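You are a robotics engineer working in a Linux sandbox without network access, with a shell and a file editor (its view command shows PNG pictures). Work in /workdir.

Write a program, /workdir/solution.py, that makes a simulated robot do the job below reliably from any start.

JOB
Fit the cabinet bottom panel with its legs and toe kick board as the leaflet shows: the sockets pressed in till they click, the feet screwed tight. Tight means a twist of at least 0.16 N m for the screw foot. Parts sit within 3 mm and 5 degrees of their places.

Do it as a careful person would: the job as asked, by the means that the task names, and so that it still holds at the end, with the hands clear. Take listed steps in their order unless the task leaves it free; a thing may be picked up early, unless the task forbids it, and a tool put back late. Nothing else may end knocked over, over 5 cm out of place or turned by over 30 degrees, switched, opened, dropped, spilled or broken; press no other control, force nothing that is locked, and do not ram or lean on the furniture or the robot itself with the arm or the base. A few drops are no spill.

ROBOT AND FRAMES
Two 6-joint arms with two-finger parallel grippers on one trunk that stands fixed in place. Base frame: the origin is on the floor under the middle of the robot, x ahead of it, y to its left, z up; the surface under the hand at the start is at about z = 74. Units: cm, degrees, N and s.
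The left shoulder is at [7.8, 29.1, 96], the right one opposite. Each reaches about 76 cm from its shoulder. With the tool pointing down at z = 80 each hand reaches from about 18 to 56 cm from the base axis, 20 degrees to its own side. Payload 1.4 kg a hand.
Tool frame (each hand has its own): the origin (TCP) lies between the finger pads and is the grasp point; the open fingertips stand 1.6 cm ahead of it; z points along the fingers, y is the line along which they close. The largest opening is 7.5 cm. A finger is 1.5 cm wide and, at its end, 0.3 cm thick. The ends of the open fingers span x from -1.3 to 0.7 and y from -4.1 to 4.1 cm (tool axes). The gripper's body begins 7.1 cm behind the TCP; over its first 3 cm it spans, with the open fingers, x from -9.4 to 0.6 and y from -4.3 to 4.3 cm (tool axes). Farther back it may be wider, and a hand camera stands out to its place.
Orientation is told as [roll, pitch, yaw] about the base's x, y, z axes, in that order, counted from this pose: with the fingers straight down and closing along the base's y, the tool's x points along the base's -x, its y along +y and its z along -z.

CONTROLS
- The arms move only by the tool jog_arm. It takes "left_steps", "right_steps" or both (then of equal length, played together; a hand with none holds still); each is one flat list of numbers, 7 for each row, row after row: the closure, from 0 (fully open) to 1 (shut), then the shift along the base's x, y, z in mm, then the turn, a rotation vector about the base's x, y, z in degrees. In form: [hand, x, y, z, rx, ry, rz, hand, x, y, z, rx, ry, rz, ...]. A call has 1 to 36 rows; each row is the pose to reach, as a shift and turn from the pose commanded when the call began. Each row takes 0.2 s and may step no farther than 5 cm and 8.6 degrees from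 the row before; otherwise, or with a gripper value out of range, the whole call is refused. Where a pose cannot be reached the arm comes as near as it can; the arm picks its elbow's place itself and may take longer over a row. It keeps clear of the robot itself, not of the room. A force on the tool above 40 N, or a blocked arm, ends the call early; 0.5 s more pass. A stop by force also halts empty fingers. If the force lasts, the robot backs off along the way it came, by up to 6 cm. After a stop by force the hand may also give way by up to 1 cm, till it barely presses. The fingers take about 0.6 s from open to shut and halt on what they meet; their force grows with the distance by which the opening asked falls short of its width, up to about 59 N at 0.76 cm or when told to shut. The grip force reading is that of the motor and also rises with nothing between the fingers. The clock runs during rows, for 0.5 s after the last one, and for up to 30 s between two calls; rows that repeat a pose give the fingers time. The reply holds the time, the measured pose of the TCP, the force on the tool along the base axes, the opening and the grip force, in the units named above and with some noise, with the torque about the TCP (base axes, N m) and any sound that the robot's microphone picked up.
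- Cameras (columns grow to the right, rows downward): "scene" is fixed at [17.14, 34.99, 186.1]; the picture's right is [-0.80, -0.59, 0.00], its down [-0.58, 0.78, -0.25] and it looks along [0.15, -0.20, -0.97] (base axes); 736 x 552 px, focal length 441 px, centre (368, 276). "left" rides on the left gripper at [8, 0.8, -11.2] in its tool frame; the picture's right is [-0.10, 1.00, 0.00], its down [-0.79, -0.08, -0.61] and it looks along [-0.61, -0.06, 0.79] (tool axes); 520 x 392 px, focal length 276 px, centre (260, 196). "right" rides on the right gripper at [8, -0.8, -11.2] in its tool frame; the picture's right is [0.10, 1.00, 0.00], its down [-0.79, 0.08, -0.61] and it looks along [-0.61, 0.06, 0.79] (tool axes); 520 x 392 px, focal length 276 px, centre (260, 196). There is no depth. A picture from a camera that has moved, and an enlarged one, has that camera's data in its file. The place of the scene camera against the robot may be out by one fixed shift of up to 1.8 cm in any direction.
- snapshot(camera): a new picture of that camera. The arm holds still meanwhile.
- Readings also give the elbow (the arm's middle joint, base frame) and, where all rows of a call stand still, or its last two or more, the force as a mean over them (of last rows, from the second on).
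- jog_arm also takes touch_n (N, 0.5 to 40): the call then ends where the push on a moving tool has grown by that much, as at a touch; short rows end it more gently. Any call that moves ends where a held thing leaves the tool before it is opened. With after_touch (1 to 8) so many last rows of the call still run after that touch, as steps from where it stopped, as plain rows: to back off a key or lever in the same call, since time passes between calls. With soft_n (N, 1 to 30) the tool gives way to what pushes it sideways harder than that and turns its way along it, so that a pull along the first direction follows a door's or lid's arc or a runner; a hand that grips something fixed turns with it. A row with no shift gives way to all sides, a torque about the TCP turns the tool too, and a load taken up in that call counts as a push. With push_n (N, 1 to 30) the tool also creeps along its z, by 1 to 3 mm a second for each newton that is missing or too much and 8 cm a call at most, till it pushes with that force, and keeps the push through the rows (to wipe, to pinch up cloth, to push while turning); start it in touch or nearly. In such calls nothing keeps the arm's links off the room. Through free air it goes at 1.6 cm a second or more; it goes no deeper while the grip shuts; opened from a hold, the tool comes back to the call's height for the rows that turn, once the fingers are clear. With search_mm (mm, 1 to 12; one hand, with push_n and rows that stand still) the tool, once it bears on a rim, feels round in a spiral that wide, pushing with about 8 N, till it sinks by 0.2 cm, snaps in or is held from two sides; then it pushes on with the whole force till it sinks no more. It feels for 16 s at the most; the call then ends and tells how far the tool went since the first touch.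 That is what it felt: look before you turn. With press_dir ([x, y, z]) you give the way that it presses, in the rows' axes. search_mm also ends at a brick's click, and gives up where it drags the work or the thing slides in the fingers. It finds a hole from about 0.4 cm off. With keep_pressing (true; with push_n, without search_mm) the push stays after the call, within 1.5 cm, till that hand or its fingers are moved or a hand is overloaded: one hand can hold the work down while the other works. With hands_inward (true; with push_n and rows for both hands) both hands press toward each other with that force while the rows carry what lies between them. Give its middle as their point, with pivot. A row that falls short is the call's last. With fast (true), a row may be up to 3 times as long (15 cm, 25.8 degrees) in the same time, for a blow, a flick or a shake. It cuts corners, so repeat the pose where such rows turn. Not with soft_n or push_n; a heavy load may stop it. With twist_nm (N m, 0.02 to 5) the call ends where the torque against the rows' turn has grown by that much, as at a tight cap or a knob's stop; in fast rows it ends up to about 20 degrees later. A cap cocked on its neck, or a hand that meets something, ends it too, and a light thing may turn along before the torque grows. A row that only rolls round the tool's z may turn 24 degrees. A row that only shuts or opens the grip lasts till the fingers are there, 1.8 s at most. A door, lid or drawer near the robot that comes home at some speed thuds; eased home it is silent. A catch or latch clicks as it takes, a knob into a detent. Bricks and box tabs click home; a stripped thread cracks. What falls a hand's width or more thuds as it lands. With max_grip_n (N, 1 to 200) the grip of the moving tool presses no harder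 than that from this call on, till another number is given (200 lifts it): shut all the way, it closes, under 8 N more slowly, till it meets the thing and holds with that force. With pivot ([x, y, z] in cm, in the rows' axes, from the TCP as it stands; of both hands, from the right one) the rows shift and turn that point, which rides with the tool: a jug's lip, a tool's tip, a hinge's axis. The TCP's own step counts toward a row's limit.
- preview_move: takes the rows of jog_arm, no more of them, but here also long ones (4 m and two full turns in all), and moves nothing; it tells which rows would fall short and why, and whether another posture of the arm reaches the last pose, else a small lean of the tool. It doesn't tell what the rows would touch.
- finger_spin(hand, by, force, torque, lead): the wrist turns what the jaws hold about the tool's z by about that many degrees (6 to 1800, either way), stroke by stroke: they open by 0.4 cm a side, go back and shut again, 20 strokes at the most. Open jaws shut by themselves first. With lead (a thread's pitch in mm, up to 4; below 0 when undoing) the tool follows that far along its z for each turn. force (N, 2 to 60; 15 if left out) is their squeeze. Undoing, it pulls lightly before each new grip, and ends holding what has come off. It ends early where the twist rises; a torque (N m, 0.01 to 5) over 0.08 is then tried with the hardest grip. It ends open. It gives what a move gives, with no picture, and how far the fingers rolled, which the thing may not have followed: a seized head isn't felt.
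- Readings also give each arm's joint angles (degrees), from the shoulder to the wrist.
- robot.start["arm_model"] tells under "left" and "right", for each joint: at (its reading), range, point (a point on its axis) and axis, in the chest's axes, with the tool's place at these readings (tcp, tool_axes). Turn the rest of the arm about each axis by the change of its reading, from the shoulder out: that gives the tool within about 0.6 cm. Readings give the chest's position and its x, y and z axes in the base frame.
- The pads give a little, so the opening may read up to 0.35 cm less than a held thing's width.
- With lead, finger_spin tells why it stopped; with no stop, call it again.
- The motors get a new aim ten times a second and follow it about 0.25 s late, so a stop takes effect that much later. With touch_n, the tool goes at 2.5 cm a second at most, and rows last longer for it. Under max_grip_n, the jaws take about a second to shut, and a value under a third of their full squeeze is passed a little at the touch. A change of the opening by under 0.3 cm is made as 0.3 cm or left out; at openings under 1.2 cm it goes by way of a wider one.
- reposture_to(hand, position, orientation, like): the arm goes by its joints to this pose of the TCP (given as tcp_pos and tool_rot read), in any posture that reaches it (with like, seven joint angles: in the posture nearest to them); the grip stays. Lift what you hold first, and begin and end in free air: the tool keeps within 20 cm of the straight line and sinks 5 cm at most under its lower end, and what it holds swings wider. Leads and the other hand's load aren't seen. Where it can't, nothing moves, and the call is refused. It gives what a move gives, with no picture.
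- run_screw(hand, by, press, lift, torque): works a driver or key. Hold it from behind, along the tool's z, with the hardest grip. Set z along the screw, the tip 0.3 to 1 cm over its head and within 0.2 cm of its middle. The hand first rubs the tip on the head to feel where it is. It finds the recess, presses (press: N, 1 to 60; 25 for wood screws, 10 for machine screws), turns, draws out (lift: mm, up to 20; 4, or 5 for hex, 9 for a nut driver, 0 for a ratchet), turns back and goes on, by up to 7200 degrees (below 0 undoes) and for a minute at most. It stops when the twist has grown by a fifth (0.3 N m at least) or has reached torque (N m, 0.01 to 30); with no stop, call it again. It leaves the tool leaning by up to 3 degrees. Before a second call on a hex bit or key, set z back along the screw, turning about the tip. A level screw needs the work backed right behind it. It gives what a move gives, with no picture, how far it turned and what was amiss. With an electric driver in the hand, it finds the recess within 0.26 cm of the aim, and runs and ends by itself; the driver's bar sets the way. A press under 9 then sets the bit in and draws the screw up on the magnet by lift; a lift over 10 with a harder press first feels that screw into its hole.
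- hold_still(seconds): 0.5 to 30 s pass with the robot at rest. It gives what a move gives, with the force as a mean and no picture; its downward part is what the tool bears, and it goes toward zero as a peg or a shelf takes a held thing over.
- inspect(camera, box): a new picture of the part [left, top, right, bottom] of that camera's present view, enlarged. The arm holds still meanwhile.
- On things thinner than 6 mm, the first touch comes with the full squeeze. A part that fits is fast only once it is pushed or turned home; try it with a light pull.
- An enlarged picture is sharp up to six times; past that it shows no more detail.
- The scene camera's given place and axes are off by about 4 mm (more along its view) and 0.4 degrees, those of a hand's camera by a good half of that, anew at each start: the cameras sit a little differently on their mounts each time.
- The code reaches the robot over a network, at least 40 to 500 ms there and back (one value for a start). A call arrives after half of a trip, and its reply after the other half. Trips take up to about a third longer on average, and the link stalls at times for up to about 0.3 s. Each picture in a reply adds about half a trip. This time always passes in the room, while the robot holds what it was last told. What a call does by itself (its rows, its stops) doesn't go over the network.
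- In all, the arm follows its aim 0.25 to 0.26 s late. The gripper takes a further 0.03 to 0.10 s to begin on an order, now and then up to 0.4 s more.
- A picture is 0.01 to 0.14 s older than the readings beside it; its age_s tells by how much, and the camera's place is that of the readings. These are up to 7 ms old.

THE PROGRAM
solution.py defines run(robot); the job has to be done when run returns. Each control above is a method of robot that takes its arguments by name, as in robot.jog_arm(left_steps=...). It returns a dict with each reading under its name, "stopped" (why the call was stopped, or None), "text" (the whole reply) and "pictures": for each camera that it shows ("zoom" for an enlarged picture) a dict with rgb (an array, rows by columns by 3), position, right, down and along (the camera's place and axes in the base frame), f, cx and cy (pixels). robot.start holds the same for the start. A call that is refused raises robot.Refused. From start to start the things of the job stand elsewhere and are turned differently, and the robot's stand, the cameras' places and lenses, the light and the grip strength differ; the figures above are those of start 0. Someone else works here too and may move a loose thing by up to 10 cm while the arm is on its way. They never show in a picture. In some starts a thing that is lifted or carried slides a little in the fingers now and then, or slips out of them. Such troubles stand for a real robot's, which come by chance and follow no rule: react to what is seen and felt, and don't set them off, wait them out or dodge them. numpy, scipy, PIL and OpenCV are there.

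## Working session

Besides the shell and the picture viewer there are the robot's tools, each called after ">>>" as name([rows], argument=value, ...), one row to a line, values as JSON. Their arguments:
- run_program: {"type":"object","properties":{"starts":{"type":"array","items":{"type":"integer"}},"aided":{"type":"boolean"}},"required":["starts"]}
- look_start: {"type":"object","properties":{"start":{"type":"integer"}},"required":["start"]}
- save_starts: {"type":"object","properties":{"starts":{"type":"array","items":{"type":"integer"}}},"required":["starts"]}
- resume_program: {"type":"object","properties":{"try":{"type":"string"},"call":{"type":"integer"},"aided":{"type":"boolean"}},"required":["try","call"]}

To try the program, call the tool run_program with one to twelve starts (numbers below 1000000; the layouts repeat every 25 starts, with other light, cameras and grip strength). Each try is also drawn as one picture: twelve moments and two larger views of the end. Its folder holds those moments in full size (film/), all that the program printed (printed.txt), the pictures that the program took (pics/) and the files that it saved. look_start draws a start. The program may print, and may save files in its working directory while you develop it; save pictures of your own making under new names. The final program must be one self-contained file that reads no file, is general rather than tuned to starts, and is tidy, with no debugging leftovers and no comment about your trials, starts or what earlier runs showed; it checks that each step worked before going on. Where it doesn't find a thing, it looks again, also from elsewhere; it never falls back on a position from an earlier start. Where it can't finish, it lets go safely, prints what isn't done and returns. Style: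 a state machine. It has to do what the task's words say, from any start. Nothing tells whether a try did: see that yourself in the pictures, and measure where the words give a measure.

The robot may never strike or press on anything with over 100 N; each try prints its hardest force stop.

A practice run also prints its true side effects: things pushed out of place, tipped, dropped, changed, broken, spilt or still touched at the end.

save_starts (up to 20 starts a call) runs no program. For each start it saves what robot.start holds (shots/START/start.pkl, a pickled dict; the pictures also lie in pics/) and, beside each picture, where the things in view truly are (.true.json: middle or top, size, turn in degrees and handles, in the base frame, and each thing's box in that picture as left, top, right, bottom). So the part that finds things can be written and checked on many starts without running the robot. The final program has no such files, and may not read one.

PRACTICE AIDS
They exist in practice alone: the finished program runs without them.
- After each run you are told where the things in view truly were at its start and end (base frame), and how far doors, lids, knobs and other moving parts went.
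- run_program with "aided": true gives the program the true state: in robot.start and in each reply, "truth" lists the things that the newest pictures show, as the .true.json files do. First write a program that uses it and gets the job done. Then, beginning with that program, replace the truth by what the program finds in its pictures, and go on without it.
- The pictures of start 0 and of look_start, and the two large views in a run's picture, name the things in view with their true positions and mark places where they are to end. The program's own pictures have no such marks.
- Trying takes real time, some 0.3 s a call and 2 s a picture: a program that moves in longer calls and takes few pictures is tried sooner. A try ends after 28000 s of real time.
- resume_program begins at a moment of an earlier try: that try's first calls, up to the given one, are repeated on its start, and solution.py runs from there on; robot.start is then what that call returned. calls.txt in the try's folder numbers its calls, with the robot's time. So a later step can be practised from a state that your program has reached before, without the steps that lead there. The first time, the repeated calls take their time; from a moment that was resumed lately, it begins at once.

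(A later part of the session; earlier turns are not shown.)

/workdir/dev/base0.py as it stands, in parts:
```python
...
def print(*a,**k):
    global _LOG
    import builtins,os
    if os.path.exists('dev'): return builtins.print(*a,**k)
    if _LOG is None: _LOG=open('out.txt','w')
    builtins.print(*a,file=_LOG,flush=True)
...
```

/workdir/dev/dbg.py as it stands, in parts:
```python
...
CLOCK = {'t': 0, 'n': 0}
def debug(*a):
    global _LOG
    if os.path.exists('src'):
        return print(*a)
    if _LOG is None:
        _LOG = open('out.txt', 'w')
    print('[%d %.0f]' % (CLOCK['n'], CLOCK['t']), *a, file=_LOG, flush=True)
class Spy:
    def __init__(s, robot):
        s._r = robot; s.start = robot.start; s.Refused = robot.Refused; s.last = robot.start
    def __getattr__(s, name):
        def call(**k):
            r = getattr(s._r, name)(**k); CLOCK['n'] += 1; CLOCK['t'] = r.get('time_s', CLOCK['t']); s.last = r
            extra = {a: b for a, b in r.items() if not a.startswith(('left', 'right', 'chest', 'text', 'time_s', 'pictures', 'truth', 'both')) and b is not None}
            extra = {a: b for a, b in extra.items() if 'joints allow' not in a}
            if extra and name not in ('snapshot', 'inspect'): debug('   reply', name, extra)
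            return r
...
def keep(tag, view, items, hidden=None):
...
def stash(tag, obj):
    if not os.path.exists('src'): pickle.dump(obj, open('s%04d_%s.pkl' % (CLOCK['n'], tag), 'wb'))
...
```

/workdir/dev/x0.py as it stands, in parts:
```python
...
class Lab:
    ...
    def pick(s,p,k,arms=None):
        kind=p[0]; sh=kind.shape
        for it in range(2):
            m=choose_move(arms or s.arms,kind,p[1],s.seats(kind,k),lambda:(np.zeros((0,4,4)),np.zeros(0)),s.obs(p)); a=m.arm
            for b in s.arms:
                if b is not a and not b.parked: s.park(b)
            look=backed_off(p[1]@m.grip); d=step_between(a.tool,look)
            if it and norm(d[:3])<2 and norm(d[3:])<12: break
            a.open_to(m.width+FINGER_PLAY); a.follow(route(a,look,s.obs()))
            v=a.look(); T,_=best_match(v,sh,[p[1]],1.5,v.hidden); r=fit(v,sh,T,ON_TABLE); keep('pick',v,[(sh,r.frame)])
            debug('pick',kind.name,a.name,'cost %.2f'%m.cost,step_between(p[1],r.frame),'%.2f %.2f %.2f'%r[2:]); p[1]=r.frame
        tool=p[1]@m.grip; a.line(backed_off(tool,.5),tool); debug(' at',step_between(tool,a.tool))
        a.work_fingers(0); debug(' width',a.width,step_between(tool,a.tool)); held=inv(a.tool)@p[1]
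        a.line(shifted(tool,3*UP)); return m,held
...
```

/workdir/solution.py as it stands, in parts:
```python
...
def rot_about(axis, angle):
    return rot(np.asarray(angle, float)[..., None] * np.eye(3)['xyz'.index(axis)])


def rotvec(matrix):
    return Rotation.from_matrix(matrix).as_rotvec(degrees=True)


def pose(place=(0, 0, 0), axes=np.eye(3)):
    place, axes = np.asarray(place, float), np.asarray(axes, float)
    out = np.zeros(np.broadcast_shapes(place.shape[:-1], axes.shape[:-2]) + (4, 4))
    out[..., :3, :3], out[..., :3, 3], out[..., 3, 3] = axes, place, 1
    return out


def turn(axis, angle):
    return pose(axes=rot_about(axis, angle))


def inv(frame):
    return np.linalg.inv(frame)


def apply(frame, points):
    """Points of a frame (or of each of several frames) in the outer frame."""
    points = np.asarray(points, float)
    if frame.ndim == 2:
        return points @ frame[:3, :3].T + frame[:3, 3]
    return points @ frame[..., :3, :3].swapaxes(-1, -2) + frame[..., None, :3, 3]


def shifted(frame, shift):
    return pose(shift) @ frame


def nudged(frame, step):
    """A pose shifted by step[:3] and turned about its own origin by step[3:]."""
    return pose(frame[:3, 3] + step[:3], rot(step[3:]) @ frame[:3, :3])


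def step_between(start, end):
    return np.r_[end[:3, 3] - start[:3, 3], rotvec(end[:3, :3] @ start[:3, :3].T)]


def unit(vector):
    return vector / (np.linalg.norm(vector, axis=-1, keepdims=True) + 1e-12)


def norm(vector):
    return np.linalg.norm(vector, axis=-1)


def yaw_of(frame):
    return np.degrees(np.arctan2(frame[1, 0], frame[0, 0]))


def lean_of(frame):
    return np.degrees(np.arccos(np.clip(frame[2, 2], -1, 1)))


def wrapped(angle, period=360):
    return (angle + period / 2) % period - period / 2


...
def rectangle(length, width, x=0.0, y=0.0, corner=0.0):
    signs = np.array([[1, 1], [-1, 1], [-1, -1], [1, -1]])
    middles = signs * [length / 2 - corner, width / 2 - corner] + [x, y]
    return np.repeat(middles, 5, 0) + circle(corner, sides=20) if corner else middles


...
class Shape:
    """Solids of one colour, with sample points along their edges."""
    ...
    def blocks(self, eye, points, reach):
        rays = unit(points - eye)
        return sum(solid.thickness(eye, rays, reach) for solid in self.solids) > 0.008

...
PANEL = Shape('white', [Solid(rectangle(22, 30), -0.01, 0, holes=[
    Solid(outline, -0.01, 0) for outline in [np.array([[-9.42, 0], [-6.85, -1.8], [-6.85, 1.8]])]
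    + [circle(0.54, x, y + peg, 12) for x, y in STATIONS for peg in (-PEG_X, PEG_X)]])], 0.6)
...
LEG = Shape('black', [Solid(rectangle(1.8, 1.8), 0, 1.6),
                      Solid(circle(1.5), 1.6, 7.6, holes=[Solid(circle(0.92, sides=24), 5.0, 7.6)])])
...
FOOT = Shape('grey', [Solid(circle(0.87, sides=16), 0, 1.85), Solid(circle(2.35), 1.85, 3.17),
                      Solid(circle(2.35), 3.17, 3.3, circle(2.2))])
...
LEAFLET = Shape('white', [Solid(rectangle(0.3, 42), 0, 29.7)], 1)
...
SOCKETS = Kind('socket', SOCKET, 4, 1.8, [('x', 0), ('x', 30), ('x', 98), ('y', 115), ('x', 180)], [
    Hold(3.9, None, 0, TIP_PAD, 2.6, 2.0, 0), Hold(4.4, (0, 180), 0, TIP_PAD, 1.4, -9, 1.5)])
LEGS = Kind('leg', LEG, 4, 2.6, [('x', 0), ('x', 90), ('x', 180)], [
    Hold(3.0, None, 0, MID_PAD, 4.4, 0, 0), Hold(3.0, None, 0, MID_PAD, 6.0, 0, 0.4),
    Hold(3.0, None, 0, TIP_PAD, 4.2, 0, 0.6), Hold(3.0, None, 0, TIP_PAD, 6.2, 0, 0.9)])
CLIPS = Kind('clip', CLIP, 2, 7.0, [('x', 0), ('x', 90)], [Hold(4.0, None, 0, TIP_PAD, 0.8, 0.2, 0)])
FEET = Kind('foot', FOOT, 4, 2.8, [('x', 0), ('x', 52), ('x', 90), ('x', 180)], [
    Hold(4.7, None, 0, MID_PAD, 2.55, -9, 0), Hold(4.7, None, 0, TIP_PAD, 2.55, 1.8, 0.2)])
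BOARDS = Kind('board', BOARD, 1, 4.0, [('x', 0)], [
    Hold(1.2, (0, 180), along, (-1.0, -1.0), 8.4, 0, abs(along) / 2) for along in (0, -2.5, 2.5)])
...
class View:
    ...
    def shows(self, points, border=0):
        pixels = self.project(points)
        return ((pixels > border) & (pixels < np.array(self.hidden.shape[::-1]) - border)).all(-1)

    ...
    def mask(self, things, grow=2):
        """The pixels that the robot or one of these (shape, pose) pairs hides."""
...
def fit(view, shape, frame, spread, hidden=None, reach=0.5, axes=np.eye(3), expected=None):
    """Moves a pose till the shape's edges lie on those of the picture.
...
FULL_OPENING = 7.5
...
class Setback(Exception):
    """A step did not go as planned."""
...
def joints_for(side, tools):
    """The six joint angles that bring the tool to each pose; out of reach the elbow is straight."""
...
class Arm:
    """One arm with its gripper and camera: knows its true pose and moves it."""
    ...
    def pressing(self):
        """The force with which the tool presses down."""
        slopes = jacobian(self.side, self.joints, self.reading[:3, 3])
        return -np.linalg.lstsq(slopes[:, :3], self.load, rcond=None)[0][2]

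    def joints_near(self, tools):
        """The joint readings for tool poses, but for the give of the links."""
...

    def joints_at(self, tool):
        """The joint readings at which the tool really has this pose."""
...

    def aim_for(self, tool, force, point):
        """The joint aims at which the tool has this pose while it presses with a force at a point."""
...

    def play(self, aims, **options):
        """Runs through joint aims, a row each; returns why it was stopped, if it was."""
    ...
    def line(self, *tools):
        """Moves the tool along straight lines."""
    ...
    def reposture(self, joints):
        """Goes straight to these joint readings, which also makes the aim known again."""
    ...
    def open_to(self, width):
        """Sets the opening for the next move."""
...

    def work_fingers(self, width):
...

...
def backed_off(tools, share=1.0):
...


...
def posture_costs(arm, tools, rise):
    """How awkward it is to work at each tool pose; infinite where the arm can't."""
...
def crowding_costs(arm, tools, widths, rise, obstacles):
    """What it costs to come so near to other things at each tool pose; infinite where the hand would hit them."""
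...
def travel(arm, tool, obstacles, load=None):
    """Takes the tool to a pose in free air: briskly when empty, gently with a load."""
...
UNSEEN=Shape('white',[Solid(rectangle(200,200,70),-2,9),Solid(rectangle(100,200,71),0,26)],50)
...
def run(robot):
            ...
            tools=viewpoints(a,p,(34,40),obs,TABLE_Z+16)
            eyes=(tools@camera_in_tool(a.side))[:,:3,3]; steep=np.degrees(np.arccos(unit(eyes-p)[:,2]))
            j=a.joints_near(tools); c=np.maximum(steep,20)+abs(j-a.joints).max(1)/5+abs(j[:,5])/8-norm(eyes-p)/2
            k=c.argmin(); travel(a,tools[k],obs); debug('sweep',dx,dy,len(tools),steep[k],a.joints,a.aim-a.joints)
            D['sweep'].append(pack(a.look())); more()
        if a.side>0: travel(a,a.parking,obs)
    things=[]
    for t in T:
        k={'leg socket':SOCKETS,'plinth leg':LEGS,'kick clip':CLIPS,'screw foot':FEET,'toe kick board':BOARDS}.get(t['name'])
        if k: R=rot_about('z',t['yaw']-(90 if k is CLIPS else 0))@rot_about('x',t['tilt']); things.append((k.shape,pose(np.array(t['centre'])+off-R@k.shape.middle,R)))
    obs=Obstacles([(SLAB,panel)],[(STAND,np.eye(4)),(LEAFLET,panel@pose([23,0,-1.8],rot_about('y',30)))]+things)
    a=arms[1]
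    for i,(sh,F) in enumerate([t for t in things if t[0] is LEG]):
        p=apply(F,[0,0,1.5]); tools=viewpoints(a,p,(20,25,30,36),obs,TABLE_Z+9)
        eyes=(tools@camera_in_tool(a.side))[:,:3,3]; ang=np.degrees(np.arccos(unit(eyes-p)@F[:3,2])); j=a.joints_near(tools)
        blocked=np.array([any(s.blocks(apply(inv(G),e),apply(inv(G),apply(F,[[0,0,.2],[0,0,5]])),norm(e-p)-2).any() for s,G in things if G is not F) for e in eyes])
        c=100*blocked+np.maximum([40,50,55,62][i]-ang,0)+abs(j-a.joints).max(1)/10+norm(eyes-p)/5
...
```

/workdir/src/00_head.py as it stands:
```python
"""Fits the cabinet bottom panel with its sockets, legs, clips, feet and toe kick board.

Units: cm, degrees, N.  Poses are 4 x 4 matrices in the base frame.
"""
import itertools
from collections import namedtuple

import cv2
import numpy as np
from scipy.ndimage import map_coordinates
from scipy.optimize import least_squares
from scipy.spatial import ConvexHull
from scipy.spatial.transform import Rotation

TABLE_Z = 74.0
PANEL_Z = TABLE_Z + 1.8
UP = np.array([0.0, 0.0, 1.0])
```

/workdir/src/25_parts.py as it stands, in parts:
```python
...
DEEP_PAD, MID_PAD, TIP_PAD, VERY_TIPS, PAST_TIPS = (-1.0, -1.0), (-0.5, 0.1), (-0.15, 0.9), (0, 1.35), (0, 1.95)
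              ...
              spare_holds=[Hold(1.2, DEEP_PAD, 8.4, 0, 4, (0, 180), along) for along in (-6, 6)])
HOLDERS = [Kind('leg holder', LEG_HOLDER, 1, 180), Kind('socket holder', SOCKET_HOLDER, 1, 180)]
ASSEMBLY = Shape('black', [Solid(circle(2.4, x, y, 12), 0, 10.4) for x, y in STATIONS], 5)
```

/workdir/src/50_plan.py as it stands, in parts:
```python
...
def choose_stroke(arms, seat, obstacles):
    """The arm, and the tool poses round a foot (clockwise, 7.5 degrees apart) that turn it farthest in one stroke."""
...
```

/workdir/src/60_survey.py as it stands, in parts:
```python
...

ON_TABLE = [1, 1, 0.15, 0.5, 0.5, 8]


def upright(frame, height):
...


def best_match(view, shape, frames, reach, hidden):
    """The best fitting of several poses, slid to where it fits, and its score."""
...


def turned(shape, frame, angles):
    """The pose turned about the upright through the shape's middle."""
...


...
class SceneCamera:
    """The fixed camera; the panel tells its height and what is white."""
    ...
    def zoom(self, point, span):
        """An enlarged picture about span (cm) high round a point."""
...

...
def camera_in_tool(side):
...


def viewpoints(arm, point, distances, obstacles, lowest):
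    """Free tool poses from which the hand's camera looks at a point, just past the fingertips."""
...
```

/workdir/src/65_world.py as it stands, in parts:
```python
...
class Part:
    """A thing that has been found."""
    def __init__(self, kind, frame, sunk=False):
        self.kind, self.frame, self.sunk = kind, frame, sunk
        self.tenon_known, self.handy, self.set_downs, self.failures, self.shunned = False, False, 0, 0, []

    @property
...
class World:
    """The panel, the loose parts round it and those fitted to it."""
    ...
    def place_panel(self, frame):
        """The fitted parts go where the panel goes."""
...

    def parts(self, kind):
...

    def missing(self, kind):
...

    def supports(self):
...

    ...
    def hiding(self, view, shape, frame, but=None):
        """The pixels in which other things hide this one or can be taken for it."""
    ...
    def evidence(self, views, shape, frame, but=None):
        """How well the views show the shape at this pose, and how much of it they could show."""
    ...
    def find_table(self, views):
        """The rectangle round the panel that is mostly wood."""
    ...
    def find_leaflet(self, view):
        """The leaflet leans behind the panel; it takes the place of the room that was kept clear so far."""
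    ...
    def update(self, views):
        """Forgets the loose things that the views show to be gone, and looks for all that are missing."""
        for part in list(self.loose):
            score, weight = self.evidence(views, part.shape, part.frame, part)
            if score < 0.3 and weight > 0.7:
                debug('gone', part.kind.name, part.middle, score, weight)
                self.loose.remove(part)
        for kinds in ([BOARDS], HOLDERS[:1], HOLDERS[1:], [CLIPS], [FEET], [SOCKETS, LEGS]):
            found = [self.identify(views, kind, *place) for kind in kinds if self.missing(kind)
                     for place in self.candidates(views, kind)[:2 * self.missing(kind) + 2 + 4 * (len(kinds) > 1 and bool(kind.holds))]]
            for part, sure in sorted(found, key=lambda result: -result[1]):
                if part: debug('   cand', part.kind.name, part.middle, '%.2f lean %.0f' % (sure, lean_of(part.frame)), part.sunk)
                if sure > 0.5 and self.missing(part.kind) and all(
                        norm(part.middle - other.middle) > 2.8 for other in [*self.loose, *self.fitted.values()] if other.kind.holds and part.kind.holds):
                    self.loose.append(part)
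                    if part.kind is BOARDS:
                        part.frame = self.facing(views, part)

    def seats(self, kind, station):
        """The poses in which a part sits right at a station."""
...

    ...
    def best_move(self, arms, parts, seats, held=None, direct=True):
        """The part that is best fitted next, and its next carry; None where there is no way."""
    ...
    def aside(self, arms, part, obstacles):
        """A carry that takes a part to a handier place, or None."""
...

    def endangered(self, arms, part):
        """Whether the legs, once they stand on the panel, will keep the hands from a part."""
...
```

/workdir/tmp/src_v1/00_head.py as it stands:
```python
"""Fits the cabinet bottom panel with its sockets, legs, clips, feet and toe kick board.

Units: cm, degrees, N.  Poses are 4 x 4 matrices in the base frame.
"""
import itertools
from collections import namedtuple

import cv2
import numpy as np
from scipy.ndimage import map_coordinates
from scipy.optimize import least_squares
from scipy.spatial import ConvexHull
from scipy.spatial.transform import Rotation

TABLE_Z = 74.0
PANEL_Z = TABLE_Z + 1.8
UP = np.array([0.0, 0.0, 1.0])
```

```bash
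cd /workdir && sed -i 's/^from collections import namedtuple/from collections import namedtuple\nfrom enum import Enum/' src/00_head.py && cat > src/68_grip.py <<'E'


# ---------------------------------------------------------------- working with a held part

# How high over its seat a part meets the rim, below which height it is in, and the force that takes it that far.
Entry = namedtuple('Entry', 'touch inside force')
ENTRIES = {'socket': Entry(0.9, 0.85, 11), 'leg': Entry(1.6, 1.1, 5), 'clip': Entry(6.0, 5.4, 3),
           'foot': Entry(1.6, 1.47, 5), 'board': Entry(1.45, 0.5, 5)}
FINE_LEG = Shape('black', LEG.solids, 0.1)


def grips_something(arm, hold):
    return -0.45 < arm.width - hold.width < 0.25


def without_spin(frame, former):
    """The pose with the turn about its own axis that it had before."""
    return frame @ turn('z', -rotvec(former[:3, :3].T @ frame[:3, :3])[2])


def read_tenon(view, frame, hidden):
    """A standing leg's pose, turned as its square tenon shows."""
    frame, _ = best_match(view, LEG, [frame], 1.5, hidden)
    frame = fit(view, LEG, frame, [1, 1, 0.2, 2, 2, 8], hidden).frame
    return max((fit(view, FINE_LEG, frame @ turn('z', angle), [0.2, 0.2, 0.2, 1, 1, 20], hidden, 0.25, frame[:3, :3])
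                for angle in range(0, 90, 15)), key=lambda result: result.support)


class Grip:
    """A part in a hand, and the pose to which it is being worked."""

    def __init__(self, move, part):
        self.arm, self.hold, self.part, self.goal = move.arm, move.hold, part, move.target
        planned = inv(move.grip)
        self.held = shifted(planned, step_between(planned, inv(self.arm.tool) @ part.frame)[:3] * [1, 0, 1])

    @property
    def frame(self):
        return self.arm.tool @ self.held

    @property
    def offset(self):
        """Shift and turn from the goal to the part."""
        return step_between(self.goal, self.frame)

    @property
    def load(self):
        return apply(self.held, self.part.kind.shape.points[::8])

    def tool_for(self, height=0.0):
        return shifted(self.goal, height * UP) @ inv(self.held)

    def check(self):
        if not grips_something(self.arm, self.hold):
            raise Setback(f'the {self.part.kind.name} is not in the fingers')

    def refit(self, view, world):
        """Takes from a picture how the part lies in the fingers; returns how far it had slid."""
        tool, kind, guess = self.arm.tool, self.part.kind, self.frame
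        hidden = world.hiding(view, kind.shape, guess, self.part)
        tight = fit(view, kind.shape, guess, [0.4, 0.2, 0.4, 1.5, 4, 4], hidden, 0.5, tool[:3, :3])
        loose = fit(view, kind.shape, guess, [1, 0.3, 1, 3, 15, 10], hidden, 1.3, tool[:3, :3])
        found = loose if loose.support > tight.support + 0.05 else tight
        if found.support > 0.3:
            self.held = inv(tool) @ (found.frame if kind.period else without_spin(found.frame, guess))
        debug('  inhand', step_between(guess, self.frame), 'tight %.2f %.2f %.2f' % tight[2:], 'loose %.2f' % loose.support)
        keep('hand', view, [(kind.shape, self.frame)], hidden)
        return step_between(guess, self.frame)

    def aim(self, step, force):
        frame = nudged(self.goal, np.asarray(step, float))
        return self.arm.aim_for(frame @ inv(self.held), -force * UP, frame[:3, 3])

    def work(self, steps, forces):
        """Takes the part through these offsets from the goal while it is pressed down with these forces."""
        self.arm.play([self.aim(step, force) for step, force in zip(steps, np.broadcast_to(forces, len(steps)))])
        debug('  work ->', self.offset, 'F %.1f' % self.arm.pressing(), self.arm.width)
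        self.check()

    def press(self, height, force, rows=4, place=None):
        """Brings the part upright to a height over the goal and presses it down there."""
        step = np.r_[self.offset[:2] if place is None else place, height, 0, 0, 0]
        self.arm.play(list(np.linspace(self.arm.aim, self.aim(step, force), rows + 1)[1:]))
        debug('  press %.2f %.0f ->' % (height, force), self.offset, 'F %.1f' % self.arm.pressing(), self.arm.width)
        self.check()
        return self.offset[2]

    def spiral(self, height, radius, yaw, count=24, force=3.0):
        """Rubs the part over the rim in a widening spiral."""
        share = np.arange(1, count + 1) / count
        angle, reach = np.radians(67) * np.arange(count), radius * np.sqrt(share)
        steps = np.c_[reach * np.cos(angle), reach * np.sin(angle), np.full(count, height),
                      np.cos(0.6 * angle), np.sin(0.6 * angle), yaw * np.sin(1.3 * angle)]
        self.work([*steps, *[[0, 0, height, 0, 0, 0]] * 2], [*(force * share), force, force])

    def tilt_in(self, height, way, yaw, ring):
        """Dips the part's low edge past the rim, slides it up against the far side and rights it there."""
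        lean, slide = 9 * np.cross(UP, way), -way if ring else way
        marks = [(-0.35, 0.5, 1, 0, 0), (-0.35, 0, 1, 0, 1.5), (0.3, -0.1, 1, yaw, 1.5), (0.9, -0.1, 1, -yaw, 1.5),
                 (0.7, -0.1, 0.5, yaw, 2.5), (0.5, -0.1, 0, -yaw, 3), (0.1, -0.1, -0.15, 0, 3)]
        marks = np.array([np.r_[along * slide + (height + up) * UP, tilt * lean + spin * UP, force]
                          for along, up, tilt, spin, force in marks])
        rows = np.concatenate([np.linspace(a, b, 4)[1:] for a, b in zip([np.r_[self.offset, 0], *marks], marks)])
        self.work(rows[:, :6], rows[:, 6])

    def let_go(self):
        self.press(self.offset[2], 0)
        self.part.frame = self.frame
        self.arm.work_fingers(self.hold.width + self.hold.play)
        self.arm.line(backed_off(self.arm.tool))
E
cat > src/70_job.py <<'E'


# ---------------------------------------------------------------- the job

State = Enum('State', 'FIND_PANEL CALIBRATE SURVEY CHOOSE READ_TENON APPROACH GRASP CARRY SET_DOWN LINE_UP ENTER '
                      'PRESS_HOME VERIFY SCREW RECOVER FINISH DONE')
STEPS = ([(kind, station) for kind in (SOCKETS, LEGS) for station in range(4)] + [(CLIPS, 2), (CLIPS, 3)]
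         + [(FEET, station) for station in range(4)] + [(BOARDS, 2)])
UNDERNEATH = {'leg': 'socket', 'clip': 'leg', 'foot': 'leg'}
MOST_SETBACKS, MOST_STATES, MOST_SEARCHES, MOST_ENTRIES = 25, 1200, 3, 6
TIGHT_TWIST = 0.33


class Job:
    """The state machine: each state is a method that returns the next state."""

    def __init__(self, robot):
        self.robot, self.scene = robot, SceneCamera(robot)
        self.arms = [Arm(robot, 'left'), Arm(robot, 'right')]
        self.world, self.steps, self.calibrated = None, list(STEPS), []
        self.arm, self.part, self.move, self.grip = self.arms[0], None, None, None
        self.searches, self.entries, self.setbacks, self.lost_at, self.trouble = 0, 0, 0, None, ''

    def run(self):
        state = State.FIND_PANEL
        for count in itertools.count():
            debug('==', state.name, self.steps[:1] and (self.steps[0][0].name, self.steps[0][1]))
            checkpoint(self, state)
            if state is State.DONE:
                return
            if count == MOST_STATES:
                state = self.give_up('it takes too many tries')
            try:
                state = getattr(self, state.name.lower())()
            except (Setback, self.robot.Refused) as trouble:
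                debug('SETBACK', trouble)
                self.setbacks += 1
                if state is State.FINISH:
                    self.report()
                    return
                state = State.RECOVER if self.setbacks < MOST_SETBACKS else self.give_up(str(trouble))

    def give_up(self, reason):
        self.trouble = reason
        return State.FINISH

    def report(self):
        for kind, station in self.steps:
            print(f'Not done: {kind.name}' + ('' if kind is BOARDS else f' at station {station + 1}'))
        print(f'Gave up: {self.trouble}' if self.steps else 'All parts are fitted.')

    # ---- getting about

    def obstacles(self):
        return self.world.obstacles(self.grip and self.grip.part)

    def park(self, arm):
        if not arm.parked:
            arm.open_to(FULL_OPENING)
            travel(arm, arm.parking, self.obstacles())
            arm.parked = True

    def use(self, arm):
        """One arm works at a time."""
        self.park(self.arms[1 - self.arms.index(arm)])
        self.arm = arm

    def look_at(self, point, distances=(34, 40), slant=20, bearing=None):
        """A hand camera's view of a point, about slant degrees off the vertical; None if neither hand gets there."""
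        for arm in sorted(self.calibrated, key=lambda arm: -arm.side * point[1] - 10 * (arm is self.arm)):
            tools = viewpoints(arm, point, distances, self.obstacles(), TABLE_Z + 16)
            if len(tools):
                rays, joints = (tools @ camera_in_tool(arm.side))[:, :3, 3] - point, arm.joints_near(tools)
                costs = (np.maximum(np.degrees(np.arccos(unit(rays)[:, 2])), slant) + abs(joints - arm.joints).max(1) / 5
                         + abs(joints[:, 5]) / 8 - norm(rays) / 2)
                if bearing is not None:
                    costs -= 100 * unit(rays) @ rot_about('z', bearing)[:, 0]
                self.use(arm)
                arm.open_to(FULL_OPENING)
                travel(arm, tools[costs.argmin()], self.obstacles())
                return arm.look()
        return None

    def see_panel(self, view):
        """The panel's pose as this view has it, or None; the world follows if it has moved."""
        world = self.world
        things = world.things(self.grip and self.grip.part) + ([(self.part.kind.shape, self.grip.frame)] if self.grip else [])
        hidden = view.mask(things, 3)
        found = fit(view, PANEL, world.panel, [0.3, 0.3, 0.2, 0.25, 0.25, 0.5], hidden, 0.7)
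        if found.support < 0.6:
            guess, _ = best_match(view, PANEL, turned(PANEL, world.panel, range(-12, 13, 3)), 10, hidden)
            wide = fit(view, PANEL, upright(guess, PANEL_Z), [1, 1, 0.2, 0.25, 0.25, 3], hidden, 1.2)
            found = wide if wide.support > found.support + 0.15 else found
        debug('  panel', step_between(world.panel, found.frame), '%.2f %.2f %.2f' % found[2:])
        keep('panel', view, [(PANEL, found.frame)], hidden)
        if found.support < 0.35 or found.cover < 0.15:
            return None
        world.place_panel(found.frame)
        return found.frame

    def lose(self, part):
        if part in self.world.loose:
            self.world.loose.remove(part)
        self.lost_at = part.middle
        return State.SURVEY

    # ---- finding out where things are

    def find_panel(self):
        for attempt in range(4):
            for arm in self.arms:
                arm.reposture(joints_for(arm.side, turn('z', 8 * attempt * arm.side) @ arm.parking))
                arm.parked = True
            panel = self.scene.find_panel()
            if panel is not None:
                self.world = World(panel)
                return State.CALIBRATE
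        return self.give_up('the panel is not to be seen')

    def calibrate(self):
        for arm in self.arms:
            if arm not in self.calibrated:
                self.use(arm)
                if not calibrate(arm, self.world.panel, self.obstacles(), []):
                    self.world = None
                    raise Setback(f'the {arm.name} camera does not find the panel')
                self.calibrated.append(arm)
        return State.SURVEY

    def survey(self):
        """Looks over the table till all things are found, beginning where the last one was lost."""
        world, first = self.world, self.world.fixtures[1][0] is UNSEEN
        points = [world.panel[:3, 3] + [x, side * y, 0] for side in (-1, 1) for x, y in ((-12, 17), (12, 17), (12, 41), (-12, 41))]
        views = []
        if first:
            views = [view for view in map(self.look_at, points) if view]
            for arm in self.arms:
                self.park(arm)
            views.append(self.scene.look())
            world.find_table(views)
            world.find_leaflet(views[-1])
            world.update(views)
        start = world.panel[:3, 3] if self.lost_at is None else self.lost_at
        points += [start] + [world.panel[:3, 3] + [x, y, 0] for x, y in ((-18, 0), (17, 0), (0, 28), (0, -28), (0, 54), (0, -54))]
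        for point in sorted(points, key=lambda point: norm(point - start)):
            if not any(world.missing(kind) for kind, _ in self.steps):
                break
            view = self.look_at(point, (26, 32), 25 + 10 * self.searches, 120 * self.searches if self.searches or first else None)
            if view:
                views = views[-5:] + [view]
                self.see_panel(view)
                world.update(views)
        self.searches = self.searches + 1 if any(world.missing(kind) for kind, _ in self.steps) else 0
        self.lost_at = None
        show_world(self, views)
        return State.CHOOSE

    def read_tenon(self):
        """Finds how a standing leg's tenon is turned, from its holder or from the side."""
        part, world = self.part, self.world
        if part.sunk and world.parts(HOLDERS[0]):
            part.frame = upright(pose(part.frame[:3, 3], world.parts(HOLDERS[0])[0].frame[:3, :3]), part.frame[2, 3])
            part.tenon_known = True
            return State.CHOOSE
        point, choices = apply(part.frame, [0, 0, 1.5]), []
        others = world.things(part) + world.supports()
        for arm in self.arms:
            tools = viewpoints(arm, point, (20, 25, 30, 36), self.obstacles(), TABLE_Z + 9)
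            for tool, eye in zip(tools, (tools @ camera_in_tool(arm.side))[:, :3, 3]):
                slant = np.degrees(np.arccos(unit(eye - point)[2]))
                choices.append((max(52 - slant, 0) + abs(arm.joints_near(tool) - arm.joints).max() / 10 + norm(eye - point) / 5
                                + 8 * (arm is not self.move.arm) + 20 * sum(norm(eye - tried) < 12 for tried in part.read_from), arm, tool, eye))
        sights = apply(part.frame, [[x, y, 0.3] for x, y in rectangle(1.8, 1.8)] + [[0, 0, 5]])
        for _, arm, tool, eye in sorted(choices, key=lambda choice: choice[0]):
            if not any(shape.blocks(apply(inv(at), eye), apply(inv(at), sights), norm(sights - eye) - 0.5).any() for shape, at in others):
                self.use(arm)
                arm.open_to(FULL_OPENING)
                travel(arm, tool, self.obstacles())
                view = arm.look()
                view = arm.zoom(view, part.middle, 11)
                found = read_tenon(view, part.frame, world.hiding(view, LEG, part.frame, part))
                debug('  tenon', step_between(part.frame, found.frame), yaw_of(found.frame), '%.2f %.2f %.2f' % found[2:], truth_of(self, part))
                keep('tenon', view, [(LEG, found.frame)])
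                if found.score < 0.35:
                    return self.lose(part)
                part.frame = upright(found.frame, part.frame[2, 3]) if lean_of(found.frame) < 4 else found.frame
                part.read_from.append(eye)
                part.tenon_known = found.support > 0.6 or len(part.read_from) > 2
                return State.CHOOSE
        part.read_from.append(point)
        return State.CHOOSE

    # ---- moving a part

    def choose(self):
        """Decides which part is moved next, with which hand, and where to."""
        if not self.steps:
            return State.FINISH
        world, (kind, station) = self.world, self.steps[0]
        if (kind.name, station) in world.fitted:
            self.part = world.fitted[kind.name, station]
            return State.SCREW
        if not world.parts(kind):
            return State.SURVEY if self.searches < MOST_SEARCHES else self.give_up(f'no {kind.name} is to be found')
        choice = (kind is LEGS and self.rescue()) or world.best_move(self.arms, world.parts(kind), world.seats(kind, station))
        choice = choice or self.clear_way(world.parts(kind))
        if not choice:
            self.searches += 1
            if self.searches > MOST_SEARCHES:
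                return self.give_up(f'no {kind.name} can be reached')
            return [self.lose(part) for part in world.parts(kind)][0]
        self.part, self.move = choice
        debug('  move', self.part.kind.name, self.part.middle, 'lean %.0f' % lean_of(self.part.frame), self.part.sunk, self.move.arm.name, self.move.hold[:4], 'tilt %.0f cost %.1f' % (lean_of(self.part.frame @ self.move.grip @ turn('x', 180)), self.move.cost), self.move.final, self.move.target[:3, 3])
        if self.move.final and kind is LEGS and not self.part.tenon_known:
            return State.READ_TENON
        return State.APPROACH

    def rescue(self):
        """A part that has to be brought forward before the legs stand in the way, and its move."""
        for part in self.world.loose:
            if part.kind.holds and not part.handy:
                part.handy = part.set_downs > 1 or not self.world.endangered(self.arms, part)
                move = not part.handy and self.world.aside(self.arms, part, self.world.obstacles(part))
                if move:
                    return part, move
        return None

    def clear_way(self, wanted):
        """A thing that lies close to one of the wanted parts, and the move that takes it aside."""
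        def gap(other):
            return min(norm(apply(other.frame, other.kind.shape.points) - part.middle).min() for part in wanted if part is not other)

        others = [other for other in self.world.loose if other.kind.holds and [other] != wanted and other.set_downs < 3]
        for other in sorted(others, key=gap):
            move = gap(other) < 14 and self.world.aside(self.arms, other, self.world.obstacles(other))
            if move:
                return other, move
        return None

    def approach(self):
        """Brings the hand before the part and makes sure that it still lies there."""
        part, move, world = self.part, self.move, self.world
        self.use(move.arm)
        move.arm.open_to(move.hold.width + move.hold.play)
        travel(move.arm, backed_off(part.frame @ move.grip), self.obstacles())
        view, before = move.arm.look(), part.frame
        hidden = world.hiding(view, part.shape, part.frame, part)
        guess, _ = best_match(view, part.shape, [part.frame], 1.5, hidden)
        found = fit(view, part.shape, guess, ON_TABLE if lean_of(guess) % 170 < 3 else LYING, hidden)
        found = found._replace(frame=found.frame if part.kind.period else without_spin(found.frame, before))
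        moved = step_between(before, found.frame)
        debug('  seen', moved, '%.2f %.2f %.2f' % found[2:], truth_of(self, part))
        keep('pick', view, [(part.shape, found.frame)], hidden)
        if found.cover > 0.2 and (found.score < 0.4 or found.support < 0.35):
            return self.lose(part)
        part.frame = found.frame
        if norm(part.middle - apply(before, part.kind.shape.middle)) > 1.2 or norm(moved[3:]) > 12:
            part.tenon_known, part.read_from = False, []
            return State.CHOOSE
        return State.GRASP

    def grasp(self):
        part, move, arm = self.part, self.move, self.arm
        tool = part.frame @ move.grip
        arm.line(backed_off(tool, 0.5), tool)
        miss = step_between(tool, arm.tool)
        if norm(miss[:3]) < 0.8:
            arm.work_fingers(0)
        debug('  grasp', miss, arm.width, step_between(tool, arm.tool))
        if norm(miss[:3]) >= 0.8 or not grips_something(arm, move.hold):
            part.shunned.append(tool)
            raise Setback(f'the fingers missed the {part.kind.name}')
        self.grip, self.entries = Grip(move, part), 0
        if move.hold.pad == PAST_TIPS:
            arm.line(self.grip.tool_for())
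            return State.SET_DOWN
        arm.line(shifted(tool, LIFT * UP))
        self.grip.check()
        if arm.lagging:
            raise Setback(f'the {part.kind.name} does not come free')
        part.sunk = False
        self.grip.refit(arm.look(), self.world)
        return State.CARRY

    def carry(self):
        """Takes the part over its goal, or to a stop if it has slid so that the hand can't work there."""
        grip, move, part, world = self.grip, self.move, self.part, self.world
        rise = part.kind.rise if move.final else LIFT
        tools, slid = grip.tool_for()[None], step_between(move.grip, inv(grip.held))
        if (norm(slid[:3]) > 0.7 or norm(slid[3:]) > 8) and np.isinf(
                posture_costs(grip.arm, tools, rise) + crowding_costs(grip.arm, tools, [grip.hold], rise, self.obstacles())):
            kind, station = self.steps[0]
            choice = part.kind is kind and world.best_move(self.arms, [part], world.seats(kind, station), move._replace(grip=inv(grip.held)))
            self.move = choice[1] if choice else move._replace(target=part.frame, final=False)
            grip.goal, rise = self.move.target, part.kind.rise if self.move.final else LIFT
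            debug('  replanned', self.move.final, grip.goal[:3, 3])
        travel(grip.arm, grip.tool_for(rise), self.obstacles(), grip.load)
        grip.check()
        return State.LINE_UP if self.move.final else State.SET_DOWN

    def set_down(self):
        grip, part, world = self.grip, self.part, self.world
        if grip.hold.pad != PAST_TIPS:
            grip.refit(grip.arm.look(), world)
            grip.arm.line(grip.tool_for(0.7))
            grip.press(-0.1, 2, 5, (0, 0))
        grip.let_go()
        self.grip = None
        part.frame, part.sunk, part.tenon_known, part.read_from, part.shunned = grip.goal, False, False, [], []
        part.set_downs += 1
        view = self.arm.look()
        score, _ = world.evidence([view], part.shape, part.frame, part)
        debug('  put %.2f' % score, part.middle, truth_of(self, part))
        keep('put', view, [(part.shape, part.frame)])
        return State.CHOOSE if score > 0.5 else self.lose(part)

    # ---- fitting a part

    def line_up(self):
        """Holds the part just over its seat, as the hand's camera sees both."""
        grip, world, (kind, station) = self.grip, self.world, self.steps[0]
        seat = inv(world.panel) @ self.move.target
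        under = world.fitted.get((UNDERNEATH.get(kind.name), station))
        for look in range(3):
            view = grip.arm.look()
            grip.refit(view, world)
            panel = self.see_panel(view)
            grip.goal = (world.panel if panel is None else panel) @ seat
            self.move = self.move._replace(target=world.panel @ seat)
            if under:
                grip.goal = shifted(grip.goal, self.mouth_shift(view, under, grip.goal))
            off = grip.offset - np.r_[0, 0, ENTRIES[kind.name].touch + 0.6, 0, 0, 0]
            debug('  off', off, truth_of(self, grip.part, grip.frame))
            if look and norm(off[:3]) < 0.5 and norm(off[3:]) < 3:
                break
            if norm(off[:2]) > 1.5:
                grip.arm.line(shifted(grip.arm.tool, 1.5 * UP))
                return State.CARRY
            grip.arm.line(grip.tool_for(ENTRIES[kind.name].touch + 0.6))
            grip.check()
        return State.ENTER

    def mouth_shift(self, view, under, goal):
        """How far the top of the socket or leg that takes the held part lies beside the goal's axis."""
        shape = under.kind.shape
        guess = pose(goal[:3, 3] + (under.frame[2, 3] - self.move.target[2, 3]) * UP, under.frame[:3, :3])
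        things = [thing for thing in self.world.things(under) if thing[0].colour == 'black' and norm(thing[1][:2, 3] - guess[:2, 3]) > 2]
        hidden = view.mask(things + [(self.part.kind.shape, self.grip.frame)], 3)
        found = fit(view, shape, guess, [0.15, 0.15, 0.03, 1.5, 1.5, 0.2] if under.kind is LEGS else [0.15, 0.15, 0.03, 0.2, 0.2, 1], hidden, 0.4)
        shift = (apply(found.frame, shape.corners.max(0) * UP) - goal[:3, 3]) * [1, 1, 0]
        debug('  mouth', shift, step_between(guess, found.frame), '%.2f %.2f %.2f' % found[2:])
        keep('mouth', view, [(shape, found.frame), (self.part.kind.shape, self.grip.frame)], hidden)
        return shift if found.support > 0.4 else np.zeros(3)

    def enter(self):
        """Feels the part into its hole."""
        grip, kind = self.grip, self.part.kind
        entry, grip.arm.heard = ENTRIES[kind.name], ''
        if kind in (SOCKETS, BOARDS) or self.entries % 2:
            grip.spiral(entry.touch, 0.5 + 0.08 * self.entries, {'leg': 5 + 2 * self.entries, 'board': 1}.get(kind.name, 2 + self.entries))
        else:
            ways = (grip.goal[:3, :3] @ rot_about('z', [45, 135, 225, 315]))[:, :, 0]
            ways = ways[np.argsort(ways @ -grip.arm.tool[:3, 2])]
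            grip.tilt_in(entry.touch, ways[self.entries // 2 % 3], 6 * (kind is LEGS), kind is CLIPS)
            if grip.offset[2] > entry.inside:
                grip.spiral(entry.touch - 0.1, 0.35, 6 * (kind is LEGS), 12)
        height = grip.press(max(grip.offset[2] - 0.3, entry.touch - 1), entry.force)
        debug('  ENTRY', kind.name, self.entries, '%.2f' % height, 'IN' if height < entry.inside else 'OUT', grip.arm.heard)
        if height < entry.inside or grip.arm.heard:
            return State.PRESS_HOME
        grip.press(entry.touch + 1.2, 0, 6)
        self.entries += 1
        if self.entries == MOST_ENTRIES:
            self.part.shunned.append(self.part.frame @ self.move.grip)
            raise Setback(f'the {kind.name} does not go in')
        return State.LINE_UP

    def press_home(self):
        grip, kind = self.grip, self.part.kind
        if kind is SOCKETS:
            for force in (18, 24, 30, 36):
                if not grip.arm.heard:
                    grip.press(grip.offset[2], force)
            home = bool(grip.arm.heard)
        elif kind is FEET:
            home = True
        else:
            for force in (2, 2, 2, 2, 4, 7, 12):
                if grip.offset[2] > 0.25:
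                    grip.press(max(grip.offset[2] - 2, -0.2), force)
            home = grip.offset[2] < 0.45
        if not home:
            grip.press(ENTRIES[kind.name].touch + 1.2, 0, 10)
            self.entries += 1
            if self.entries >= MOST_ENTRIES:
                raise Setback(f'the {kind.name} does not go home')
            return State.LINE_UP
        if kind is CLIPS:
            self.true_clip()
        grip.let_go()
        self.grip = None
        return State.VERIFY

    def true_clip(self):
        """Turns the held clip till its eye points straight to the front."""
        grip, world = self.grip, self.world
        for _ in range(4):
            view = grip.arm.look()
            grip.refit(view, world)
            self.see_panel(view)
            error = wrapped(yaw_of(grip.frame) - yaw_of(world.panel) - 180)
            debug('  clip error %.1f' % error, truth_of(self, grip.part, grip.frame))
            if abs(error) < 0.7:
                return
            grip.goal = grip.goal @ turn('z', -error)
            grip.press(grip.offset[2], 0.5, 2)

    def verify(self):
        """Looks whether the part sits on its seat."""
        part, world, (kind, station) = self.part, self.world, self.steps[0]
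        seat, clicked = inv(world.panel) @ self.move.target, kind is SOCKETS and self.arm.heard
        raised = pose(1.25 * UP * (kind is FEET))
        for bearing in (None, 90, -90):
            view = self.arm.look() if bearing is None else self.look_at(part.middle, (26, 32), 40, bearing)
            if view:
                self.see_panel(view)
                part.frame = world.panel @ seat @ raised
                score, weight = world.evidence([view], kind.shape, part.frame, part)
                debug('  verify %.2f %.2f' % (score, weight), part.middle, truth_of(self, part))
                keep('verify', view, [(kind.shape, part.frame)])
                if clicked or score > 0.45:
                    world.loose.remove(part)
                    world.fitted[kind.name, station] = part
                    if kind is not FEET:
                        self.steps.pop(0)
                    return State.CHOOSE
        return self.lose(part)

    def screw(self):
        """Turns a foot in, stroke by stroke, and tightens it."""
        part, world, (kind, station) = self.part, self.world, self.steps[0]
        arm, grips = choose_stroke(self.arms, part.frame, world.obstacles(part))
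        if not arm:
            choice = self.clear_way([part])
            if not choice:
                return self.give_up('there is no room to turn a foot')
            self.part, self.move = choice
            return State.APPROACH
        hold, point = FEET.holds[0], part.frame[:3, 3]
        self.use(arm)
        arm.open_to(hold.width + hold.play)
        travel(arm, backed_off(part.frame @ grips[0]), self.obstacles())
        view = arm.look()
        self.see_panel(view)
        hidden = world.hiding(view, FOOT, part.frame, part)
        found = fit(view, FOOT, part.frame, [0.3, 0.3, 0.2, 1, 1, 0.1], hidden, 0.6)
        debug('  stroke', arm.name, 7.5 * (len(grips) - 1), 'tilt %.0f' % lean_of(grips[0] @ turn('x', 180)), step_between(part.frame, found.frame), '%.2f %.2f %.2f' % found[2:])
        keep('foot', view, [(FOOT, found.frame)], hidden)
        foot = shifted(part.frame, (found.frame[:3, 3] - part.frame[:3, 3]) * [0.5, 0.5, 0] * (found.support > 0.5))
        lowest = world.seats(kind, station)[0][2, 3]

        def aims(tools, force):
            return [arm.aim_for(foot @ tool, -force * UP, foot[:3, 3]) for tool in tools]

        arm.line(backed_off(foot @ grips[0], 0.5), foot @ grips[0])
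        free_twist, turns = 0.1, 0.0
        while turns < 9:
            arm.work_fingers(0)
            if not grips_something(arm, hold):
                raise Setback('the fingers missed the foot')
            stopped = arm.play(aims(grips[1:], 3), twist_nm=0.25)
            reached = int(np.argmin([norm(step_between(foot @ grip, arm.tool)[3:]) for grip in grips]))
            turns += reached * 7.5 / 360
            debug('  turned %.2f' % turns, 'twist', arm.twist, step_between(foot @ grips[reached], arm.tool), 'F %.1f' % arm.pressing(), arm.width, stopped and stopped[:60])
            if stopped and self.tighten(foot, max(TIGHT_TWIST, free_twist + 0.22)):
                arm.work_fingers(hold.width + hold.play)
                arm.line(backed_off(arm.tool))
                part.frame = shifted(part.frame, (lowest - part.frame[2, 3]) * UP)
                self.steps.pop(0)
                return State.CHOOSE
            free_twist = free_twist if stopped else arm.twist
            part.frame = shifted(part.frame, -min(0.2 * reached * 7.5 / 360, part.frame[2, 3] - lowest) * UP)
            foot[2, 3] = part.frame[2, 3]
            arm.open_to(6.0)
            arm.play(aims([grips[reached]] * 2, 0))
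            if arm.play(aims(grips[reached::-2], 0) + aims(grips[:1], 0), fast=True):
                raise Setback('the hand was stopped on its way round the foot')
            if stopped:
                arm.reposture(arm.aim)
        del world.fitted[kind.name, station]
        world.loose.append(part)
        raise Setback('the foot does not get tight')

    def tighten(self, foot, twist):
        """Turns the held foot on by single degrees; whether the twist has come up."""
        arm = self.arm
        tool, point = arm.tool, pose(foot[:3, 3])
        for angle in range(1, 16):
            arm.play([arm.aim_for(point @ turn('z', -angle) @ inv(point) @ tool, -min(4 * angle, 8) * UP, foot[:3, 3])])
            debug('  tighten', angle, arm.twist, 'F %.1f' % arm.pressing(), step_between(tool, arm.tool))
            if arm.twist >= twist:
                arm.play([arm.joints_at(arm.tool)] * 2)
                return True
        return False

    # ---- after a setback, and at the end

    def recover(self):
        """Gets the hand clear; a part that it still holds is put back, one that it has lost is looked for."""
        arm, grip, part = self.arm, self.grip, self.part
        if grip and grips_something(arm, grip.hold) and grip.part.failures < 2:
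            part.failures += 1
            arm.line(shifted(arm.tool, LIFT * UP))
            arm.reposture(arm.aim)
            self.move = self.move._replace(target=part.frame, final=False)
            grip.goal = part.frame
            return State.CARRY
        self.grip = None
        place = grip and apply(grip.frame, part.kind.shape.middle)
        arm.work_fingers(min(max(arm.width, self.move.hold.width if self.move else 0) + 1.5, FULL_OPENING))
        arm.line(backed_off(arm.tool, 0.7 if arm.tool[2, 3] < TABLE_Z + 14 else 0.1))
        arm.reposture(arm.aim)
        if not self.world:
            self.calibrated = []
            return State.FIND_PANEL
        if len(self.calibrated) < 2:
            return State.CALIBRATE
        if grip:
            part.frame = grip.frame
            if self.move.final and norm((place - self.move.target[:3, 3])[:2]) < 2.5:
                arm.heard = ''
                return State.VERIFY
        return self.lose(part) if part in self.world.loose else State.CHOOSE

    def finish(self):
        """Puts down what a hand still holds, takes the hands clear and tells what is left to do."""
        if self.grip:
            grip, self.grip.goal = self.grip, self.part.frame
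            travel(grip.arm, grip.tool_for(LIFT), self.obstacles(), grip.load)
            grip.press(0, 2, 8, (0, 0))
            grip.let_go()
            self.grip = None
        if self.world:
            for arm in self.arms:
                self.park(arm)
        self.report()
        return State.DONE


def run(robot):
    Job(robot).run()
E
python - <<'E'
s=open('/workdir/src/65_world.py').read()
s=s.replace("""        self.tenon_known, self.handy, self.set_downs, self.failures, self.shunned = False, False, 0, 0, []
""","""        self.tenon_known, self.read_from, self.handy = False, [], False
        self.set_downs, self.failures, self.shunned = 0, 0, []
""")
open('/workdir/src/65_world.py','w').write(s)
s=open('/workdir/src/60_survey.py').read()
s=s.replace("ON_TABLE = [1, 1, 0.15, 0.5, 0.5, 8]\n","ON_TABLE, LYING = [1, 1, 0.15, 0.5, 0.5, 8], [1, 1, 0.2, 4, 4, 8]\n")
open('/workdir/src/60_survey.py','w').write(s)
E
cat >> dev/dbg.py <<'E'
TRUE_NAMES = {'leg socket': 'socket', 'plinth leg': 'leg', 'kick clip': 'clip', 'screw foot': 'foot', 'toe kick board': 'board', 'leg holder': 'leg holder', 'socket holder': 'socket holder', 'cabinet bottom panel': 'panel'}
ALL_KINDS = {k.name: k for k in [SOCKETS, LEGS, CLIPS, FEET, BOARDS] + HOLDERS}
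def truth_of(job, part, frame=None):
    T = getattr(job.robot, 'truth', None) or []
    mid = apply(part.frame if frame is None else frame, part.kind.shape.middle)
    mine = [t for t in T if TRUE_NAMES.get(t['name']) == part.kind.name]
    if not mine: return ''
    t = min(mine, key=lambda t: norm(np.array(t['centre']) - mid)); P = [p for p in T if p['name'].startswith('cab')]
    return 'TRUE %s yaw %s tilt %s' % (t['centre'], t['yaw'], t['tilt']) + (' panel %s %s' % (P[0]['centre'][:2], P[0]['yaw']) if P else '')
def show_world(job, views):
    w = job.world
    for p in w.loose: debug('  W', p.kind.name, p.middle, 'yaw %.0f lean %.0f' % (yaw_of(p.frame), lean_of(p.frame)), p.sunk)
    debug('  missing', {k: w.missing(v) for k, v in ALL_KINDS.items() if w.missing(v)})
    if views: keep('world', views[-1], [t for p in w.loose for t in p.things] + [(PANEL, w.panel)] + w.fixtures[1:])
    if not w.fitted: stash('W', (w.panel, [(p.kind.name, p.frame, p.sunk) for p in w.loose], w.fixtures[1][1], w.table))
def _part(p): return dict(vars(p), kind=p.kind.name)
def _unpart(d):
    p = Part(ALL_KINDS[d['kind']], d['frame']); vars(p).update(d); p.kind = ALL_KINDS[d['kind']]; return p
class Enough(BaseException): pass
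STOP = {}
def checkpoint(job, state):
    if state is State.CHOOSE:
        w = job.world
        stash('J', dict(arms=[{k: v for k, v in vars(a).items() if k != 'robot'} for a in job.arms], scene=(job.scene.correction, job.scene.white),
                        panel=w.panel, grid=w.grid, table=w.table, leaflet=w.fixtures[1][1], loose=[_part(p) for p in w.loose],
                        fitted={k: _part(p) for k, p in w.fitted.items()}, left=len(job.steps), arm=job.arms.index(job.arm), clock=dict(CLOCK)))
        if len(job.steps) <= STOP.get('left', -1): raise Enough()
    if CLOCK['t'] > STOP.get('t', 1e9) or job.setbacks > STOP.get('setbacks', 99): raise Enough()
def revive(robot, f):
    D = pickle.load(open(f, 'rb')); job = Job(robot)
    for a, d in zip(job.arms, D['arms']): vars(a).update(d)
    job.scene.correction, job.scene.white = D['scene']; w = job.world = World(D['panel']); w.grid, w.table = D['grid'], D['table']
    w.fixtures[1] = (LEAFLET, D['leaflet']); w.loose = [_unpart(p) for p in D['loose']]; w.fitted = {k: _unpart(p) for k, p in D['fitted'].items()}
    job.steps = job.steps[len(job.steps) - D['left']:]; job.arm = job.arms[D['arm']]; job.calibrated = list(job.arms); CLOCK.update(D['clock'])
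    return job
E
python - <<'E'
s=open('/workdir/dev/dbg.py').read()
s=s.replace("s.last = r\n","s.last = r\n            if r.get('truth') is not None and 'pictures' in r and r['pictures']: s.truth = r['truth']\n")
s=s.replace("if 'joints allow' not in a}","if 'joints allow' not in a and not a.startswith('stopped in')}")
open('/workdir/dev/dbg.py','w').write(s)
s=open('/workdir/src/70_job.py').read()
s=s.replace("    def run(self):\n        state = State.FIND_PANEL\n","    def run(self, state=State.FIND_PANEL):\n")
open('/workdir/src/70_job.py','w').write(s)
E
cat > dev/guard.py <<'E'
def run(robot):
    import traceback, glob
    robot = Spy(robot); t0 = time.process_time()
    try:
        if STOP.get('resume'): revive(robot, STOP['resume']).run(State.CHOOSE)
        else: Job(robot).run()
    except Enough: print('stopped early')
    except Exception: debug(traceback.format_exc()); print('EXC', traceback.format_exc()[-200:])
    debug('cpu %.0f' % (time.process_time() - t0))
E
cat > dev/mk.sh <<'E'
#!/bin/bash
# usage: mk.sh "left=11, t=900"
cd /workdir; (cat src/*.py dev/dbg.py; echo "STOP.update($1)"; cat dev/guard.py) > solution.py; python -m py_compile solution.py && echo built; python -m pyflakes solution.py 2>/dev/null | head
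E
sh dev/mk.sh "left=13, setbacks=3"
```

```text
built
```

>>> run_program(starts=[1], aided=true)

```text
start 1: the program ran to its end; ended at 357 s after 198 calls; force stops 0; side effects: none; picture: runs/021_start1/film.png
truly, at the start (base frame, cm): plinth leg middle [28.5, -19.3, 77.8], turned -179.0 degrees; plinth leg middle [66.7, -11.4, 77.8], turned -33.0 degrees; plinth leg middle [68.7, -26.5, 77.8], turned 138.0 degrees; plinth leg middle [64.3, -1.4, 77.8], turned 92.0 degrees; kick clip middle [36.6, 26.0, 74.8], turned 129.0 degrees; kick clip middle [56.1, 44.5, 74.8], turned -174.0 degrees; toe kick board middle [48.0, -37.5, 79.4], turned -15.0 degrees; leg socket middle [64.7, 37.1, 75.8], turned 55.0 degrees; screw foot middle [28.7, -4.3, 75.6], turned 25.0 degrees; leg socket middle [32.4, 34.4, 75.8], turned -25.0 degrees; screw foot middle [28.7, 3.1, 75.6], turned -178.0 degrees; leg socket middle [43.1, 43.7, 75.8], turned -96.0 degrees; screw foot middle [41.1, -17.2, 75.8], turned -90.0 degrees; leg socket middle [53.6, 26.0, 76.6], turned -91.0 degrees; screw foot middle [41.1, -25.2, 75.8], turned -90.0 degrees; leg holder middle [45.0, -21.2, 74.9], turned -90.0 degrees
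truly, at the end (base frame, cm): plinth leg middle [28.5, -19.3, 77.8], turned -179.0 degrees; plinth leg middle [66.7, -11.4, 77.8], turned -33.0 degrees; plinth leg middle [68.7, -26.5, 77.8], turned 138.0 degrees; plinth leg middle [64.3, -1.4, 77.8], turned 92.0 degrees; kick clip middle [36.6, 26.0, 74.8], turned 129.0 degrees; kick clip middle [56.1, 44.5, 74.8], turned -174.0 degrees; toe kick board middle [48.0, -37.5, 79.4], turned -15.0 degrees; leg socket middle [64.7, 37.1, 75.8], turned 55.0 degrees; screw foot middle [28.7, -4.3, 75.6], turned 25.0 degrees; leg socket middle [32.4, 34.4, 75.8], turned -25.0 degrees; screw foot middle [28.7, 3.1, 75.6], turned -178.0 degrees; leg socket middle [52.0, -5.5, 76.6], turned -90.0 degrees; screw foot middle [41.1, -17.2, 75.8], turned -90.0 degrees; leg socket middle [51.9, 15.5, 76.6], turned -90.0 degrees; screw foot middle [41.1, -25.2, 75.8], turned -90.0 degrees; cabinet bottom panel middle [44.8, 5.0, 74.9], turned -90.0 degrees
stopped early
```

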